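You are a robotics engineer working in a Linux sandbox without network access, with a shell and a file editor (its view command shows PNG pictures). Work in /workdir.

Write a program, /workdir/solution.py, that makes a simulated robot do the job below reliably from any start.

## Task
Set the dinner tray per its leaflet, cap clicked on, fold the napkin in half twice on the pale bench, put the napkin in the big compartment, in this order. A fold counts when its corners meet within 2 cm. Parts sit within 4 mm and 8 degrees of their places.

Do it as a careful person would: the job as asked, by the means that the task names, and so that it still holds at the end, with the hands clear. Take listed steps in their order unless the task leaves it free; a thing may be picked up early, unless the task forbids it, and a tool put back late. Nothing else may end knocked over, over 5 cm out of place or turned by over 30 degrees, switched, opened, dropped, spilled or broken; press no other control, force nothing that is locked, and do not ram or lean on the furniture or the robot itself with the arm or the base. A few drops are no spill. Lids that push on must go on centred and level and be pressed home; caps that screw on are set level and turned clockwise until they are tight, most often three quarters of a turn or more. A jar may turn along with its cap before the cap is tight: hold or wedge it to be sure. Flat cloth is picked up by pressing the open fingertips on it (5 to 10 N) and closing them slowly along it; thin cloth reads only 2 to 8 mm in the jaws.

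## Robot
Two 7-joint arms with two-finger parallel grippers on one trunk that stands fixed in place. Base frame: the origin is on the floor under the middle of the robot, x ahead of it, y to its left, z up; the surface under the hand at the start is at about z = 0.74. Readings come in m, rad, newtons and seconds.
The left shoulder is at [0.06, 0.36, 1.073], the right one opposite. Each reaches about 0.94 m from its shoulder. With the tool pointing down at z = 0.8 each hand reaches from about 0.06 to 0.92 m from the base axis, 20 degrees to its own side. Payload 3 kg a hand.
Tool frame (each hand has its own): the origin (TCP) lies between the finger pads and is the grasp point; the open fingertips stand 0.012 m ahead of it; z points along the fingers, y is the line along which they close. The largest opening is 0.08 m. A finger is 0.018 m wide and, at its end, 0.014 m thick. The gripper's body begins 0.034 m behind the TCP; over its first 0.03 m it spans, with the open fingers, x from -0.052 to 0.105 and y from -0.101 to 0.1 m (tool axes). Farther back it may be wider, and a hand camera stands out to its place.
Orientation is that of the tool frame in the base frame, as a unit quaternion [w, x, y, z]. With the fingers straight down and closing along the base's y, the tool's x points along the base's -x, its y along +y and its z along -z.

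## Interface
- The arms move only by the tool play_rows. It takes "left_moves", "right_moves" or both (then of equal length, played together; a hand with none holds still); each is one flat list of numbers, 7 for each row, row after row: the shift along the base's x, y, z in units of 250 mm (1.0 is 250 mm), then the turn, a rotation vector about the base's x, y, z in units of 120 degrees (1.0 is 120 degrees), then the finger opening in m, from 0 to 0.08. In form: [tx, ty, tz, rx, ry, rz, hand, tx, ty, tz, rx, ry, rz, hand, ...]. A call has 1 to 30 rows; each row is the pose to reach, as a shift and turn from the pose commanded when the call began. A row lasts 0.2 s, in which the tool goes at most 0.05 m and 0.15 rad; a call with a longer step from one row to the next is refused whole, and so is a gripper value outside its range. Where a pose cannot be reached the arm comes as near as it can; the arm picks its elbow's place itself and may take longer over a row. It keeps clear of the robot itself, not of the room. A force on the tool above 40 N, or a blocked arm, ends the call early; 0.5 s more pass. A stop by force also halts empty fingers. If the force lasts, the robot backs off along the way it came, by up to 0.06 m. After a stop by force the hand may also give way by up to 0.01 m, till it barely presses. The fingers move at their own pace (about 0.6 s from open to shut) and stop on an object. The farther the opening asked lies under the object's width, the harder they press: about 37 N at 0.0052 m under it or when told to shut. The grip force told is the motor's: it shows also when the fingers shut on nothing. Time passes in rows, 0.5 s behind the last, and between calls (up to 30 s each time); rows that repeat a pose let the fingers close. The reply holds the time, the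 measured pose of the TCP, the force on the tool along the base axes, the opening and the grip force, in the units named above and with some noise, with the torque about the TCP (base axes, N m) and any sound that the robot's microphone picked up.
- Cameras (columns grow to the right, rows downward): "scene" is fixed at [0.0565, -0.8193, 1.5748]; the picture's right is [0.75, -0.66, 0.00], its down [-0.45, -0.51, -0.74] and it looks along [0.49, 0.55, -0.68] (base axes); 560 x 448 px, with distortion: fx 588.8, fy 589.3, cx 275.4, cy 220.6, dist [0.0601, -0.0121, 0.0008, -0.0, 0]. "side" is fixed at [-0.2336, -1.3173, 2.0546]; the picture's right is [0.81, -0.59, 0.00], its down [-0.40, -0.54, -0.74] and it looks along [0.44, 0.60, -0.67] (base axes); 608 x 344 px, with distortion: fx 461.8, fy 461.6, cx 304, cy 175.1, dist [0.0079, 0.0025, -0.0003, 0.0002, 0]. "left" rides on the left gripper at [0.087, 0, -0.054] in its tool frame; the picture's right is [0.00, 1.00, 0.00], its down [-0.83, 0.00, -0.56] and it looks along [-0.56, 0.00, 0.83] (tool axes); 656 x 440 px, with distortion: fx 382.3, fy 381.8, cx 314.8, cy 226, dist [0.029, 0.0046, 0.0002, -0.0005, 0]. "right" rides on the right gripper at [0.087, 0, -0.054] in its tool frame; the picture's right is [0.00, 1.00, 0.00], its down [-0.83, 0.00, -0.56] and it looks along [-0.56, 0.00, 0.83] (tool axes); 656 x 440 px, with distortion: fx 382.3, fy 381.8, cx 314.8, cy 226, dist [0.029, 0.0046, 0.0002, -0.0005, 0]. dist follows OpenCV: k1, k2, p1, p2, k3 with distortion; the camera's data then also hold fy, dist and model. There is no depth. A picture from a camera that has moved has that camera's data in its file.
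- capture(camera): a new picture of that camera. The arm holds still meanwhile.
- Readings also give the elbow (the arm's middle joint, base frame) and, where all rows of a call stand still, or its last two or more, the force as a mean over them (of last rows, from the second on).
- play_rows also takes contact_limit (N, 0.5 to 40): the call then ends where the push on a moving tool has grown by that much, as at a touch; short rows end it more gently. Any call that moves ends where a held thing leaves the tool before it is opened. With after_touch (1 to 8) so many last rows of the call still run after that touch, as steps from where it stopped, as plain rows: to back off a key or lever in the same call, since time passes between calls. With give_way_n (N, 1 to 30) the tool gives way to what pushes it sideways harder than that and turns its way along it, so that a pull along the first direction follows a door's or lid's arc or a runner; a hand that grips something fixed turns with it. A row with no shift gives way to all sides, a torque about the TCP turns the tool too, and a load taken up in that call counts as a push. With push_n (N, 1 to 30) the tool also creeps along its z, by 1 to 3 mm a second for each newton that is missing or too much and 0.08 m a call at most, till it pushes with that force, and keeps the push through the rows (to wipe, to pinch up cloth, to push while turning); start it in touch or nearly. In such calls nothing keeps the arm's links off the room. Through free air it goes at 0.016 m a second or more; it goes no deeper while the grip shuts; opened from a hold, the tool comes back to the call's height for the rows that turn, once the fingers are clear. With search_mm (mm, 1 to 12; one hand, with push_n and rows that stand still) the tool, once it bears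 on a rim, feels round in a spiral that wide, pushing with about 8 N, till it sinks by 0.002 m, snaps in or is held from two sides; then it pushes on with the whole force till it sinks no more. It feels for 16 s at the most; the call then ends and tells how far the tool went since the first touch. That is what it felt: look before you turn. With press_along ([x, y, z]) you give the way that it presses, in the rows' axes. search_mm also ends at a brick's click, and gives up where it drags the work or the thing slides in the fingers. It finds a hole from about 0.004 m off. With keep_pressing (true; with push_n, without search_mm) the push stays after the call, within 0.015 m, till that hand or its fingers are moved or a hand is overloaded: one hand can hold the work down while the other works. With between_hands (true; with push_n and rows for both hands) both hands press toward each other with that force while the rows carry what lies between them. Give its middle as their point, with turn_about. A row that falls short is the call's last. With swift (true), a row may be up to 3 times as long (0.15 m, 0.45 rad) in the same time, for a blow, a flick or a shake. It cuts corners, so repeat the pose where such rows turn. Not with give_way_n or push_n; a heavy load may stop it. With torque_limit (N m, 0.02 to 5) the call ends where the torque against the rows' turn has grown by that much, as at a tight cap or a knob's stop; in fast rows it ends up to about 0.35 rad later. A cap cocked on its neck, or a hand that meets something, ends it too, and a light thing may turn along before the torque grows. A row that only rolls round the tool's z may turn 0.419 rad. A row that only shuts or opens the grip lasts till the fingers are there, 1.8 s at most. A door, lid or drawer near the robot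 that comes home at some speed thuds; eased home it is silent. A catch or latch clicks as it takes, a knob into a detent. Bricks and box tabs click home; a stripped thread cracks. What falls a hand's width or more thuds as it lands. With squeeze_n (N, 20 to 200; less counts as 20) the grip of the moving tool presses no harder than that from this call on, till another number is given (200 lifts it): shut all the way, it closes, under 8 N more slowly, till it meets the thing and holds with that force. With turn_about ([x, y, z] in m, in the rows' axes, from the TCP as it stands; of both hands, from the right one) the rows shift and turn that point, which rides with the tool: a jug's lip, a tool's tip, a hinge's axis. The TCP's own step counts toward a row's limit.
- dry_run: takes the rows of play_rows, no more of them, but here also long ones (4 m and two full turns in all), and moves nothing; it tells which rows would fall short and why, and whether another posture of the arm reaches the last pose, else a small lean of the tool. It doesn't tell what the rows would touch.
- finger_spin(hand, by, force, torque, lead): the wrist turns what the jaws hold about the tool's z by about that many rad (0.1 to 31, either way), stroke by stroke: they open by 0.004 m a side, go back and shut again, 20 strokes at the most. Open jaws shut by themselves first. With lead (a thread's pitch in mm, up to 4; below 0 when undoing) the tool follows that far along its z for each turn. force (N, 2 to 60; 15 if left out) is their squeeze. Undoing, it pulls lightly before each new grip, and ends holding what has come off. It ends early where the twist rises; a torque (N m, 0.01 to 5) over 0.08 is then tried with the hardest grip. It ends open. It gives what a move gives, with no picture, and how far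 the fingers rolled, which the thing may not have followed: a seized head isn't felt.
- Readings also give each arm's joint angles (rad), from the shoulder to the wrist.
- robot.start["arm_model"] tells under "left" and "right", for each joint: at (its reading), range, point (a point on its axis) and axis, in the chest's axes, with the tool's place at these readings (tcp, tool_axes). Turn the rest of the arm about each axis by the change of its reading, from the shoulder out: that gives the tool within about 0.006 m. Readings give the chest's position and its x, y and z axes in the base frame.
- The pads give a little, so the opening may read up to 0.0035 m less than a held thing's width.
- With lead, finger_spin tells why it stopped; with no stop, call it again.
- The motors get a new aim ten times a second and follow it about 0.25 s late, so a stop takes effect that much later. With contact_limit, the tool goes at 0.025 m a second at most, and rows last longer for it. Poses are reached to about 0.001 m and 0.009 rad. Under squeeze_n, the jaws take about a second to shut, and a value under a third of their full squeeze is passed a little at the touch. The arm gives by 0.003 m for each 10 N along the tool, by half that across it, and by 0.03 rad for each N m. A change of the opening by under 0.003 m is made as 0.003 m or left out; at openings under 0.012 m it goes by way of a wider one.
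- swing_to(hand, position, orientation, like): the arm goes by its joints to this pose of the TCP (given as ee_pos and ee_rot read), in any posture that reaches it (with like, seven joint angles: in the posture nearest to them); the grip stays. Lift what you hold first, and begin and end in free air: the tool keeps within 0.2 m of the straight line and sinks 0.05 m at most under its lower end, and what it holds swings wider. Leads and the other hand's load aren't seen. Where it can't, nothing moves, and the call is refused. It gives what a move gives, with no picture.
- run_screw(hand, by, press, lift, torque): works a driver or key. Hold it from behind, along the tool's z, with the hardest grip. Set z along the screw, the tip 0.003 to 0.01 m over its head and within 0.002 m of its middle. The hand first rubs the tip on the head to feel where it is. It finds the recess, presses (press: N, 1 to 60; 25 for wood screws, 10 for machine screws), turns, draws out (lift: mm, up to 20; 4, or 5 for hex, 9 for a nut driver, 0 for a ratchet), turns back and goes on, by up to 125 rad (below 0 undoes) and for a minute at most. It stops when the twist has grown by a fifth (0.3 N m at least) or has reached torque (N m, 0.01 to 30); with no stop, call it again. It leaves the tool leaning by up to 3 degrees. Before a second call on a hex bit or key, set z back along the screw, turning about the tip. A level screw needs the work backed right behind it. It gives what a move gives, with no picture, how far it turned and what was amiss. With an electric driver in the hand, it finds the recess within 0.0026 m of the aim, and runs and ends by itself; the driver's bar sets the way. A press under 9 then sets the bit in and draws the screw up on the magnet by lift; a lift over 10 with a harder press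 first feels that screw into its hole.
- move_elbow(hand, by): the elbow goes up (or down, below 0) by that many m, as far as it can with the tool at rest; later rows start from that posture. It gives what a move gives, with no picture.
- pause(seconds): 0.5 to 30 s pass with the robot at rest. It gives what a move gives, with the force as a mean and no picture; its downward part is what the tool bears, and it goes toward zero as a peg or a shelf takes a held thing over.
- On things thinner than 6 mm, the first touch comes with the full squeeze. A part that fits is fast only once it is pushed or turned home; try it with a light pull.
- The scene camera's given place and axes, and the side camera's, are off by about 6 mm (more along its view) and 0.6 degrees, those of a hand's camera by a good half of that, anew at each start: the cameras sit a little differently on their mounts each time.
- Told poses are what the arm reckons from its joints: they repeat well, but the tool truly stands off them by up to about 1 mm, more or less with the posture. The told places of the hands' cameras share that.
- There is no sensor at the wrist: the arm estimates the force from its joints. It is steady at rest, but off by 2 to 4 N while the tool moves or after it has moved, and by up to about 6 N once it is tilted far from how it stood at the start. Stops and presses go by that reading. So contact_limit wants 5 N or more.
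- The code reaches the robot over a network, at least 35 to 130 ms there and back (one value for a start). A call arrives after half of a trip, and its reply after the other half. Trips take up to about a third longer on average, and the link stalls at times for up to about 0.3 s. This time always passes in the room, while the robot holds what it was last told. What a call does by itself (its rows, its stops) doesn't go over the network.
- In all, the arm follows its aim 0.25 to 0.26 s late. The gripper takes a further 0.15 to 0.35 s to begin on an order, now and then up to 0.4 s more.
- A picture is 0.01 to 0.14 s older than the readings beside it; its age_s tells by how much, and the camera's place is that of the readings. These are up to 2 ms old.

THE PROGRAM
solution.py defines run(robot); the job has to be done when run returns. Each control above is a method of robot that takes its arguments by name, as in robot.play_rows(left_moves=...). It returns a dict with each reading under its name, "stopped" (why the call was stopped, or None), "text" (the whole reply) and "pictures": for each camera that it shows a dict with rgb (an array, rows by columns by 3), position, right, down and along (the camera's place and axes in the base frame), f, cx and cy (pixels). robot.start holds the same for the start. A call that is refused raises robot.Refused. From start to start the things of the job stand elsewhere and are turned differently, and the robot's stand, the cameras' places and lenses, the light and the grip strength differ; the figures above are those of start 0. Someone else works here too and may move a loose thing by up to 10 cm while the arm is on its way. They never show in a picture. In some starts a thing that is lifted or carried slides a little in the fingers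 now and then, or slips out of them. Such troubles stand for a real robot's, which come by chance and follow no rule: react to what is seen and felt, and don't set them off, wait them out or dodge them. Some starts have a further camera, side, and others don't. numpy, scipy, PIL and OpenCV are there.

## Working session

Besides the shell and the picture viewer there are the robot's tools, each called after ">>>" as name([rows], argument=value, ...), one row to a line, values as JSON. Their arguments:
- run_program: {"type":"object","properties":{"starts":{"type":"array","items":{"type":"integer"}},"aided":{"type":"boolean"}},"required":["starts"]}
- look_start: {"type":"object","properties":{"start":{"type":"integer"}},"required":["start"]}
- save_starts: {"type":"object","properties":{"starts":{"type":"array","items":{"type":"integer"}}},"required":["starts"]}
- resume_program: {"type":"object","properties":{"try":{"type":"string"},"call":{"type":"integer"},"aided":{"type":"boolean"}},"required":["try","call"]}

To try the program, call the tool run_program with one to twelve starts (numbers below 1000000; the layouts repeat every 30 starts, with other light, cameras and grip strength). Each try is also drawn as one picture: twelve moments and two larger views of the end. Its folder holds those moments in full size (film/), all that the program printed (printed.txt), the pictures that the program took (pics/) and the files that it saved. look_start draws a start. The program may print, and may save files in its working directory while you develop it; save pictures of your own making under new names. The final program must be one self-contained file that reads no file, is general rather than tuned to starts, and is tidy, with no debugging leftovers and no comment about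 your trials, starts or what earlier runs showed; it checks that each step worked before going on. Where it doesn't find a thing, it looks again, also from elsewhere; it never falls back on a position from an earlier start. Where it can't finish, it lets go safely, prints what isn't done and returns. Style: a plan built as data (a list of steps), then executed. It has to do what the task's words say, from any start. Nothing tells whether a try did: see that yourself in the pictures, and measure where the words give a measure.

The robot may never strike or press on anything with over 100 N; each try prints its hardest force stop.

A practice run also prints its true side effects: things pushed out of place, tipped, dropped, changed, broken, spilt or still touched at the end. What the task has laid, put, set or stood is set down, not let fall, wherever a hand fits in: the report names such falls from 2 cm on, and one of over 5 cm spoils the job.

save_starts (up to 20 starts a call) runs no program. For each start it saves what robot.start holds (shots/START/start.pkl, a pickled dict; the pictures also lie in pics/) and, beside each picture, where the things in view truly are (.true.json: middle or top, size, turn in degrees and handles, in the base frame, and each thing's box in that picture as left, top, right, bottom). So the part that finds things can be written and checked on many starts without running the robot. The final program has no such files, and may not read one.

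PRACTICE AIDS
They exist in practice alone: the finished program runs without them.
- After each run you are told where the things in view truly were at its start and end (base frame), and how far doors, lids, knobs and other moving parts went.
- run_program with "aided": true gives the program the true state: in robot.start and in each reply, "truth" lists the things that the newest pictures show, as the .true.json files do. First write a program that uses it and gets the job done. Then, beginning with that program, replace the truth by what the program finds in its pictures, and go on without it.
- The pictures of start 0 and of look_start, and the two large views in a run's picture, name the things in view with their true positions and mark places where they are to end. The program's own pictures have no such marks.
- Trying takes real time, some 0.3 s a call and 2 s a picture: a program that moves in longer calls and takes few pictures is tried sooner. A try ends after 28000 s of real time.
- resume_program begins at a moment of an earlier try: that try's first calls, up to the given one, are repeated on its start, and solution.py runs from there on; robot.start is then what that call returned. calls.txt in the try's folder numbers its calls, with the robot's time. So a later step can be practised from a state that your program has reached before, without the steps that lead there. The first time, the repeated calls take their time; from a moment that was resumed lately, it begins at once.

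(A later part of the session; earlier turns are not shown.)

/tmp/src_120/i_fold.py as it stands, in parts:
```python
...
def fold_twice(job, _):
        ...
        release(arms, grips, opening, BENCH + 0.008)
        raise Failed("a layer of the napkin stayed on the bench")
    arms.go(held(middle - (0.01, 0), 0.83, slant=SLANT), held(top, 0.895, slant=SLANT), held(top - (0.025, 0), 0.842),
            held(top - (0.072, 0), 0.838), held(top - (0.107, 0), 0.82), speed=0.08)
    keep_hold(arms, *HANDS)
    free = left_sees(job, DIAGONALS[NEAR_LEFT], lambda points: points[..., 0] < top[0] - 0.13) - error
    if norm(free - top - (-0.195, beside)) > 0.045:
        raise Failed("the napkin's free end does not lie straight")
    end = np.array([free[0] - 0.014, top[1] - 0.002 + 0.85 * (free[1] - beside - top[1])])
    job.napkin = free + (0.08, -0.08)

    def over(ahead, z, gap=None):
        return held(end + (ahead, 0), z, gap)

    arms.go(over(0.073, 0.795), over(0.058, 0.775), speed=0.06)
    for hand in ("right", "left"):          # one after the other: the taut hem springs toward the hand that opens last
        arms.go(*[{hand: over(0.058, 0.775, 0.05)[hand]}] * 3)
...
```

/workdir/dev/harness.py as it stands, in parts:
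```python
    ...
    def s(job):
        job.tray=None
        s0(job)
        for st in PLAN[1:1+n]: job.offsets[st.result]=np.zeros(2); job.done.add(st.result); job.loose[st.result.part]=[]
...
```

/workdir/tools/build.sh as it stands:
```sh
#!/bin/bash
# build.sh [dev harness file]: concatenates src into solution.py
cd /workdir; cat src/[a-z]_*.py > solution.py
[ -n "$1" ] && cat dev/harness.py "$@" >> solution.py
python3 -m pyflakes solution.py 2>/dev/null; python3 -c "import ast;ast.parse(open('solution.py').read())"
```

View /workdir/runs/120_start317/film.png

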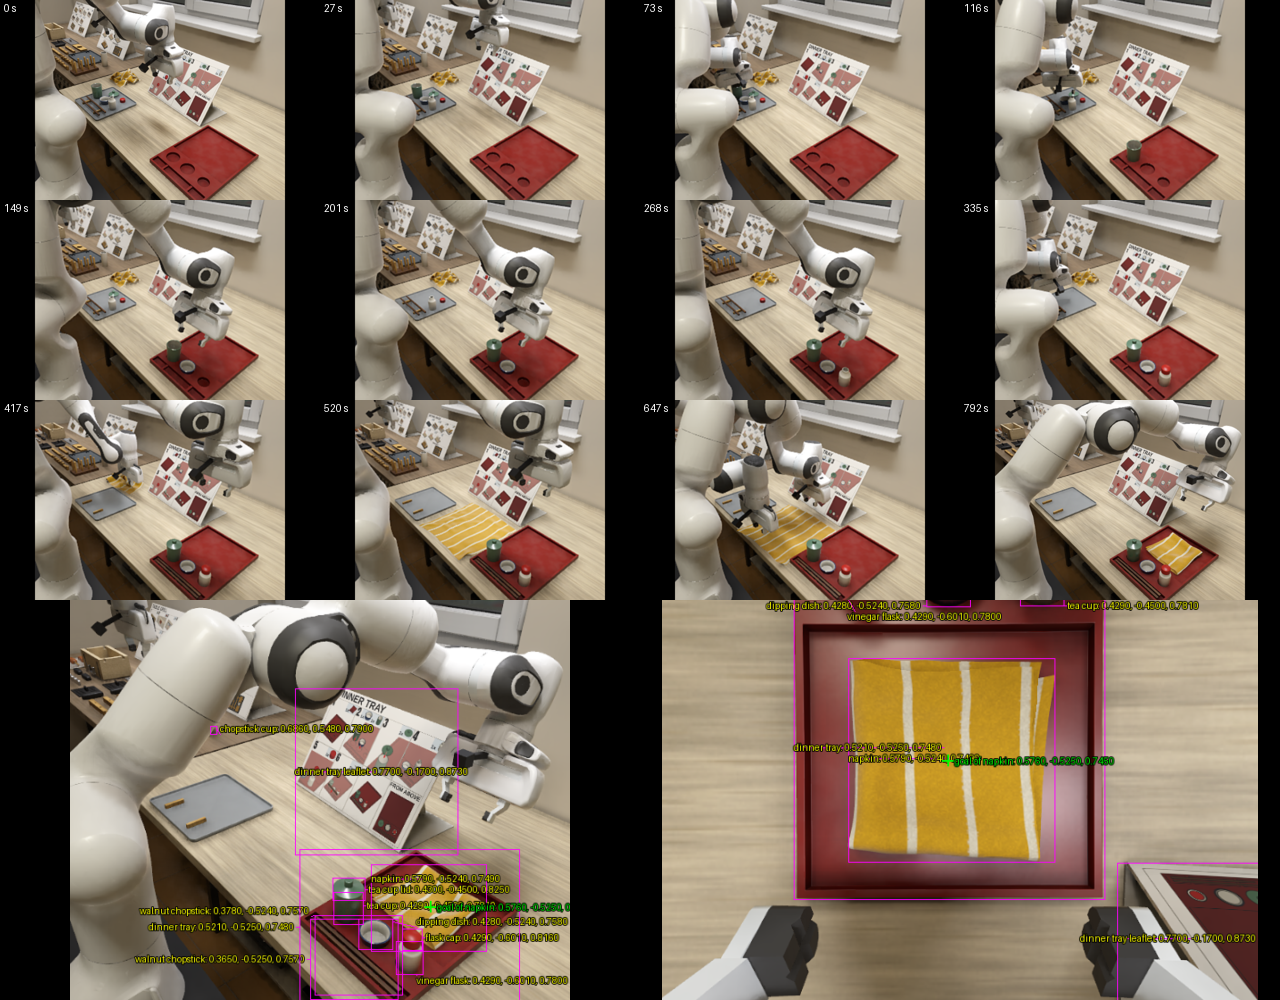

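```bash
cd /workdir; ls runs/120_start321; head -5 runs/120_start321/calls.txt | cut -c1-250; grep -n -i -E "force|stopp" runs/120_start321/calls.txt | cut -c1-250 | head -20; echo; grep -n -i -E "left the tool" runs/120_start312/calls.txt runs/120_start320/calls.txt | cut -c1-300; cat src/g_tray.py
```

```text
calls.txt
film
film.png
pics
printed.txt
solution.py
1 2.5 s play_rows
2 5.5 s play_rows
3 5.6 s capture
4 8.8 s play_rows
5 8.9 s capture

# ---------------------------------------------------------------- setting the tray

# spot: in the tray's frame; foot: height of the part's underside; yaw: of the hand that sets it;
# drop: how far over the seat a chopstick is let go, since the fingers don't fit into the slot
Seat = namedtuple("Seat", "part spot foot yaw under drop", defaults=(None, 0.0))
CUP_SEAT = Seat(CUP, CUP_WELL, TRAY_FLOOR, 90)
DISH_SEAT = Seat(DISH, DISH_WELL, TRAY_FLOOR, 90)
LID_SEAT = Seat(LID, CUP_WELL, 0.811, 0, CUP_SEAT)
FLASK_SEAT = Seat(FLASK, FLASK_WELL, TRAY_FLOOR, 90)
CAP_SEAT = Seat(CAP, FLASK_WELL, 0.806, 90, FLASK_SEAT)
INNER_STICK_SEAT = Seat(STICK, (-0.143, 0.0), SLOT_RIBS, 90, None, 0.003)
OUTER_STICK_SEAT = Seat(STICK, (-0.1545, 0.0), SLOT_RIBS, 90, None, 0.0065)
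SURVEYED, CLICKED = "surveyed", "clicked"


def lies(pose):
    return pose[3] > 50


def stick_rest(job, pose):
    """The height of a chopstick's middle where it lies on the bench and the trays."""
    along = np.linspace(-STICK.height / 2, STICK.height / 2, 71)
    floor = job.floor(pose[:2] + np.outer(along, heading(pose[4])))
    return np.min(np.max(floor - np.outer(np.linspace(-0.15, 0.15, 61), along), 1)) + STICK.radius


def is_loose(job, part, pose):
    return all(apart(part, pose, job.seat_pose(seat)) > 0.006 for seat in job.offsets if seat.part is part)


def parts_in(job, view, part, tilt):
    """The well fitting poses of a part in a picture, other than in filled seats and where it was sought in vain."""
    spot = view.on_plane(view.centre, BENCH)[0]
    grid = grid_round(spot, 0.18, 0.002 if part is STICK else {0: 0.0025, 18: 0.004, 90: 0.0015}[tilt])
    on_bench = grid[grid[..., 0] > job.edge]
    if part is STICK:
        found = find_part(view, part, at(on_bench, job.floor(on_bench, 0.06) + STICK.radius), tilt)
    elif tilt == 90:
        found = find_lying(view, part, at(grid, job.floor(grid, 0.008) + part.radius))
    else:
        middles = at(on_bench, job.floor(on_bench, part.radius - 0.01) + part.height / 2)
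        for seat in (step.result for step in PLAN if isinstance(step.result, Seat) and step.result.part is part):
            pose = job.seat_pose(seat)
            middles = np.r_[middles, at(grid_round(pose, 0.012, 0.002).reshape(-1, 2), pose[2] + tilt * 2e-4)]
        found = find_part(view, part, middles, tilt)
    fits = []
    for pose, score in found:
        doubted = score < 0.7 and any(apart(part, pose, other) < 0.012 for other in job.in_vain)
        repeated = any(apart(part, pose, other) < 0.006 for other, _ in fits)
        if score > 0.55 and is_loose(job, part, pose) and not doubted and not repeated:
            fits.append((pose, score))
    return fits[:(2 if part is STICK else 1) - sum(seat.part is part for seat in job.offsets)]


def note_parts(job, view, wanted=None):
    """Notes where the loose parts are in a picture. The one wanted is also looked for lying or leaning."""
    for part in PARTS:
        if part is not STICK and any(seat.part is part for seat in job.offsets):
            continue
        fits = parts_in(job, view, part, 90 if part is STICK else 0)
        for tilt in ((90, 18) if part in (CUP, FLASK) else (18,)) if part is wanted and part is not STICK else ():
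            if not fits or fits[0][1] < 0.65:
                fits = sorted(fits + parts_in(job, view, part, tilt), key=lambda fit: -fit[1])[:1]
        if fits or part is wanted:
            job.loose[part] = [pose for pose, _ in fits]


def locate(job, part):
    """Looks for a part where it was last seen or held, then all over the bench."""
    known = ([] if job.lost_at is None else [job.lost_at]) + [pose[:2] for pose in job.loose[part][:1]]
    round_about = [job.prep[:2], (job.prep[:2] + job.tray[:2]) / 2, placed((-0.04, 0.04), job.tray),
                   placed((0.05, -0.1), job.tray), placed((0.03, -0.14), job.prep), placed((0.0, 0.12), job.prep)]
    for turn in (0, 60):
        for spot in known + round_about:
            view = look_down_on(job, spot, turn=turn)
            note_parts(job, view, part)
            if job.loose[part]:
                return max(job.loose[part], key=lambda pose: pose[0])
    job.in_vain.clear()
    raise Failed(f"the {part.name} is nowhere to be seen")


def close_look(job, part, pose, yaw):
    """A picture from just over a part; a chopstick lies across it, so that both its ends show."""
    if part is STICK:
        return job.look("right", looking_at(pose, 0.22, wrap(pose[4] - 120, 180) + 30, 30))
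    if lies(pose):
        return look_down_on(job, pose, 0.25, 34)
    over = job.lowest(pose, yaw, hand_underside(WIDE), 0.012) + 0.012
    return job.look("right", (at(pose, max(over, pose[2] + part.height / 2 + 0.04)), down(yaw), WIDE))


def measure(job, part, pose, yaw):
    """A part's exact pose from a close look; None if it isn't near the pose given."""
    view = close_look(job, part, pose, yaw)
    around = grid_round(pose, 0.009, 0.001).reshape(-1, 2)
    if part is STICK:
        pose = fit_stick(view, pose)
        level = stick_rest(job, pose)
        pose[:3] = at(view.on_plane(view.project(pose[:3]), level)[0], level)
        fits = [fit_part(view, part, pose)]
    elif lies(pose):
        fits = find_lying(view, part, at(grid_round(pose, 0.08, 0.001), pose[2]))
    else:
        middles = at(around, pose[2])
        sight = (view.origin - middles) / (view.origin - middles)[:, 2:]
        raised = np.concatenate([(middles + sight * rise)[::2] for rise in (-0.004, 0.001, 0.006)])
        fits = [(found, score + 0.05) for found, score in find_part(view, part, middles, 0)]
        perched = min(15, bearing((part.radius, 0.005)))
        fits += [fit for tilt in (8, 20) for fit in find_part(view, part, raised, tilt) if fit[0][3] > perched]
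    pose, score = max(fits, key=lambda fit: fit[1], default=(None, 0))
    return pose if score > (0.45 if part is STICK else 0.55) else None


def grasp_point(part, pose):
    axis = tipped(*pose[3:])[:, 2]
    if part is STICK:
        return pose[:3] + (part.grip - part.radius) * UP
    if lies(pose):
        return pose[:3] + (min(part.grip, 0.6 * part.height) - part.height / 2) * axis + 0.003 * UP
    return pose[:3] + (part.grip - part.height / 2) * axis


def grasp_yaw(job, part, pose, liked):
    """The yaw nearest to the one liked that leaves the hand room round a part."""
    grasp, underside = grasp_point(part, pose), hand_underside(opening_for(part, pose))
    yaws = sorted(range(-60, 165, 5), key=lambda yaw: abs(yaw - liked))
    if lies(pose):
        yaws = [pose[4]] if part is STICK else [pose[4] + 180, pose[4]]
    yaws = [yaw for yaw, spare in (free_yaw("right", grasp, yaw) for yaw in yaws) if spare > 10 or part is STICK]
    for margin in (0.012, 0.008, 0.005, 0.002) if not lies(pose) else (0.002,):
        for yaw in yaws:
            if job.lowest(grasp, yaw, underside, margin, pose) < grasp[2]:
                return yaw
    return min(yaws, key=lambda yaw: job.lowest(grasp, yaw, underside, 0.002, pose))


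def opening_for(part, pose):
    return min(WIDE, 2 * part.radius + 0.02) if lies(pose) and part is not STICK else part.opening


def spot_part(job, seat):
    """Finds a seat's part and measures its pose. After a mishap the seat itself is looked at first."""
    part = seat.part
    if job.lost_at is not None:
        pose = measure(job, part, job.seat_pose(seat), seat.yaw + job.tray[2])
        if pose is not None and is_loose(job, part, pose):
            return pose
    for turn in (0, -70, 50):
        rough = locate(job, part)
        pose = measure(job, part, rough, grasp_yaw(job, part, rough, seat.yaw + turn))
        job.loose[part] = [other for other in job.loose[part] if other is not rough]
        if pose is not None:
            return pose
        job.lost_at = rough[:2]
        job.in_vain.append(rough)
    raise Failed(f"the {part.name} does not show from close by")


def take(job, part, pose, liked):
    """Grips a part from above. Gives how much higher than is usual the hand holds it."""
    arms = job.arms
    grasp, yaw, opening = grasp_point(part, pose), grasp_yaw(job, part, pose, liked), opening_for(part, pose)
    start = grasp + (0.045 if lies(pose) else max(0.025, part.height - part.grip + 0.022)) * UP
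    if lies(pose):
        arms.travel(right=(start, down(yaw), opening))
    else:
        arms.go({"right": (at(start, max(start[2], arms.pos("right")[2])), down(yaw), opening)}, {"right": (start,)})
    tips = hand_underside(opening)
    least = job.floor(placed(tips[tips[:, 2] < 0], (*grasp[:2], yaw)), 0.001).max() + TIP + 0.001
    for sink in (0.0, 0.007, 0.014) if part is STICK else (0.0,):
        goal = at(grasp, max(grasp[2] - sink, least))
        arms.move("right", (goal, None, opening), speed=0.025, contact_limit=6)
        if arms.pos("right")[2] - goal[2] > (0.012 if lies(pose) and part is not STICK else 0.004):
            raise Failed(f"the fingers met something beside the {part.name}")
        arms.move("right", *[(None, None, max(0.0, part.width - 0.006))] * 2, squeeze_n=40)
        if arms.holds("right") and abs(arms.opening("right") - part.width) < (0.0022 if pose[3] < 6 else 0.0035):
            return max(0.0, arms.pos("right")[2] - grasp[2] + sink)
        arms.move("right", (None, None, opening))
    raise Failed(f"the fingers missed the {part.name}")


def carry(job, part, pose, over, xy, yaw):
    """Takes the part in the hand, whose underside is so far below the TCP, low over all things to a spot."""
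    arms = job.arms
    start, yaws = arms.pos("right"), (arms.yaw("right"), yaw)
    load = np.concatenate([circle(radius * part.radius, -over, 24)[0] for radius in (0.5, 1.0)])
    if lies(pose):
        load = np.concatenate([load + (x, 0, 0) for x in np.linspace(-0.55, 0.55, 31) * part.height])
    underside, ways = np.concatenate([hand_underside(part.width), load[::3 if lies(pose) else 1]]), []
    lanes = xy[0] + np.array([0.0, 0.03] if part is STICK else [0.07, 0.10, 0.13])
    for bends in [[]] + [[(lane, start[1]), (lane, xy[1])] for lane in lanes]:
        corners = np.array([start[:2], *bends, xy[:2]])
        way = np.r_[0, np.cumsum(norm(np.diff(corners, axis=0)) + 1e-6)]
        along = np.linspace(0, way[-1], math.ceil(way[-1] / 0.02) + 1)
        track = np.stack([np.interp(along, way, column) for column in corners.T], 1)
        turns = np.interp(along, way[-1] * np.array([0.3, 0.65]), yaws)
        heights = np.array([job.lowest(spot, turn, underside, 0.012) + 0.018 for spot, turn in zip(track, turns)])
        heights[0] = max(heights[0], start[2] + 0.008)
        heights = np.max(ndimage.maximum_filter1d(heights, 3) - 0.6 * np.abs(along[:, None] - along), 1)
        ways.append((np.sum((heights - over - BENCH + 0.01) ** 2) * along[1],
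                     [{"right": (at(spot, z), down(turn))} for spot, z, turn in zip(track, heights, turns)]))
    path = min(ways, key=lambda way: way[0])[1]
    width = arms.opening("right")
    arms.go({"right": (start + 0.008 * UP,)}, path[0], speed=0.06)
    arms.go(*path[1:], speed=0.125)
    if not arms.holds("right") or abs(arms.opening("right") - width) > 0.0025:
        raise Failed(f"the {part.name} has slipped")


def set_down(arms, height):
    """Lowers the right hand till what it holds stands; gives how far over this height the TCP then is."""
    here = arms.pos("right")
    if here[2] > height + 0.03:
        arms.go({"right": (at(here, height + 0.025),)}, speed=0.08)
    arms.move("right", (at(here, height - 0.005),), speed=0.025, contact_limit=6)
    return arms.pos("right")[2] - height


def ease_in(arms, part, height):
    """Sets a part into its seat; if it bears on the rim, tries a little to either side."""
    over = arms.pos("right")
    for shift in (0.0, 0.002, -0.002):
        if shift:
            arms.rise("right", 0.004)
            arms.go({"right": (at(over, arms.pos("right")[2]) + arms.rot("right").apply([shift, 0, 0]),)})
        if set_down(arms, height) < {CAP: 0.012, STICK: 1}.get(part, 0.0045):
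            return
    raise Failed(f"the {part.name} does not go into its seat")


def free_spot(job):
    return placed((-0.03, 0.2), job.tray)


def put_aside(job, part, pose):
    """Takes a part that may hang low in the fingers over the free bench."""
    if job.arms.holds("right"):
        job.arms.rise("right", 0.03)
        carry(job, part, pose, part.height + 0.005 if part is not STICK else 0.04, free_spot(job), job.arms.yaw("right"))


def stand_up(job, part, pose):
    """Stands the leaning or lying part in the hand on the free bench; held the wrong way, it is only turned round."""
    arms = job.arms
    from_top = lies(pose) and abs(wrap(arms.yaw("right") - pose[4])) > 90
    spot, grip = free_spot(job), min(part.grip, 0.6 * part.height)
    over = part.radius + 0.003 if lies(pose) else part.grip + 0.005
    carry(job, part, pose, over, spot, 90 if from_top else 0)
    if from_top:
        pitch = max(p for p in range(45, 81) if grip + (0.034, -0.035) @ heading(p) > 0.008 or p == 45)
        arms.go({"right": (at(spot, BENCH + grip + 0.02), down(90, pitch))}, speed=0.06, turn_speed=0.5)
        over = np.array([part.radius, grip]) @ heading(pitch)
    set_down(arms, BENCH + over)
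    arms.move("right", *[(None, None, min(WIDE, arms.opening("right") + 0.02))] * 3)
    back = arms.pos("right") - arms.rot("right").apply([0, 0, 0.045]) + 0.015 * UP
    arms.go({"right": (back,)}, {"right": (at(back, SAFE_HEIGHT + 0.03), down(arms.yaw("right")))}, speed=0.1)
    job.lost_at = spot


def press_home(arms):
    """Presses the cap in the hand on till it is heard to click."""
    for options in ({"push_n": 25}, {"push_n": 30, "search_mm": 4}):
        if not arms.snaps:
            arms.move("right", *[(None,)] * 8, **options)


def press_down(arms, pose):
    """Presses a cap that sits on the flask home with the shut fingertips."""
    top = at(pose, pose[2] + CAP.height / 2)
    arms.travel(right=tips_at(top + 0.03 * UP, down(90), 0.0))
    arms.move("right", tips_at(top, down(90)), speed=0.025, contact_limit=6)
    arms.move("right", *[(None,)] * 8, push_n=28)
    arms.rise("right", 0.05)
    arms.snaps += 1


def nudge(job, seat, pose):
    """Slides a chopstick in the slot, where the fingers can't get round it, under one fingertip."""
    arms, goal = job.arms, job.seat_pose(seat)
    rotation, behind = down(job.tray[2] + 90), at(-0.026 * heading(job.tray[2]), STICK.radius)
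    arms.travel(right=tips_at(pose[:3] + behind + 0.012 * UP, rotation, 0.03))
    arms.move("right", tips_at(pose[:3] + behind - 0.004 * UP, rotation), speed=0.015, contact_limit=5)
    start = arms.pos("right") - 0.0012 * UP
    end = start + at(goal[:2] - pose[:2], 0)
    arms.move("right", (start,), (start,), (end,), (end,), speed=0.02)
    arms.rise("right", 0.06)


def off_seat(job, seat, pose):
    """How far a part stands off its seat, in the tray's frame; None if it doesn't sit in it."""
    if pose is None:
        return None
    offset, meant = seen_from(pose, job.tray) - seat.spot, job.seat_pose(seat)
    turn = norm(tipped(*pose[3:])[:, 2] - tipped(*meant[3:])[:, 2])
    limit = 0.0032 if seat.part is STICK and seat not in job.offsets else 0.004
    near = norm(offset) < limit and abs(pose[2] - meant[2]) < 0.004
    return offset if near and turn < math.radians(6) else None


def fill_seat(job, seat):
    arms, part = job.arms, seat.part
    for _ in range(3):
        pose = spot_part(job, seat)
        if off_seat(job, seat, pose) is not None:
            return press_down(arms, pose) if part is CAP else None
        if part is STICK and norm(pose[:2] - job.seat_pose(seat)[:2]) < 0.02 and pose[2] < SLOT_RIBS + 0.005:
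            return nudge(job, seat, pose)
        raised = take(job, part, pose, seat.yaw)
        if part is STICK or pose[3] < 6:
            break
        stand_up(job, part, pose)
    else:
        raise Failed(f"the {part.name} does not stay upright")
    goal = job.seat_pose(seat)
    try:
        carry(job, part, pose, part.grip + raised, goal, seat.yaw + job.tray[2])
        arms.snaps = 0
        ease_in(arms, part, seat.foot + part.grip + raised + seat.drop + 0.005 * (part is STICK))
    except Failed:
        put_aside(job, part, pose)
        raise
    if part is CAP:
        press_home(arms)
    arms.move("right", (None, None, 0.0125 if part is STICK else arms.opening("right") + 0.014))
    arms.rise("right", 0.06)
    job.lost_at = goal[:2]


def look_at_tray(job):
    """Follows the dinner tray, which stands loose; gives the picture."""
    for _ in range(2):
        view = job.look("right", looking_at(placed((-0.10, 0), job.tray), 0.25, 0, 24))
        job.tray, _, traced = fit_tray([view], job.tray, job.mount["right"], 0)
        if traced > 0.5:
            return view
        find_dinner_tray(job)
    raise Failed("the dinner tray does not show clearly")


def recheck_seats(job, view, covered=None):
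    """Strikes the seats whose parts are neither in this picture nor in one from close by."""
    for seat in reversed(list(job.offsets)):
        if seat is not covered and seat not in [top.under for top in job.offsets]:
            pose, score = fit_part(view, seat.part, job.seat_pose(seat), 0.002)
            if score < 0.45 or off_seat(job, seat, pose) is None:
                pose = measure(job, seat.part, job.seat_pose(seat), seat.yaw + job.tray[2])
            if off_seat(job, seat, pose) is None:
                del job.offsets[seat]
                job.done.discard(seat)


def check_seat(job, seat):
    """Looks whether a seat has been filled, and whether the earlier ones still are."""
    pose = measure(job, seat.part, job.seat_pose(seat), seat.yaw + job.tray[2])
    view = look_at_tray(job)
    recheck_seats(job, view, None if pose is None else seat.under)
    if off_seat(job, seat, pose) is not None and (seat is not CAP_SEAT or job.arms.snaps):
        job.offsets[seat] = off_seat(job, seat, pose)
        job.loose[seat.part] = [other for other in job.loose[seat.part] if apart(seat.part, other, pose) > 0.006]
        job.lost_at, job.in_vain = None, []
        job.done.add(seat)
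```

```bash
cd /workdir; python3 - <<'E'
p='src/i_fold.py'; s=open(p).read()
a="end = np.array([free[0] - 0.014, top[1] - 0.002 + 0.85 * (free[1] - beside - top[1])])"
b="end = np.array([free[0] - 0.0105, top[1] + 0.85 * (free[1] - beside - top[1])])"
assert a in s; open(p,'w').write(s.replace(a,b))
E
tools/build.sh; diff solution.py dev/clean_120.py
```

```text
1586c1586
<     end = np.array([free[0] - 0.0105, top[1] + 0.85 * (free[1] - beside - top[1])])
---
>     end = np.array([free[0] - 0.014, top[1] - 0.002 + 0.85 * (free[1] - beside - top[1])])
```

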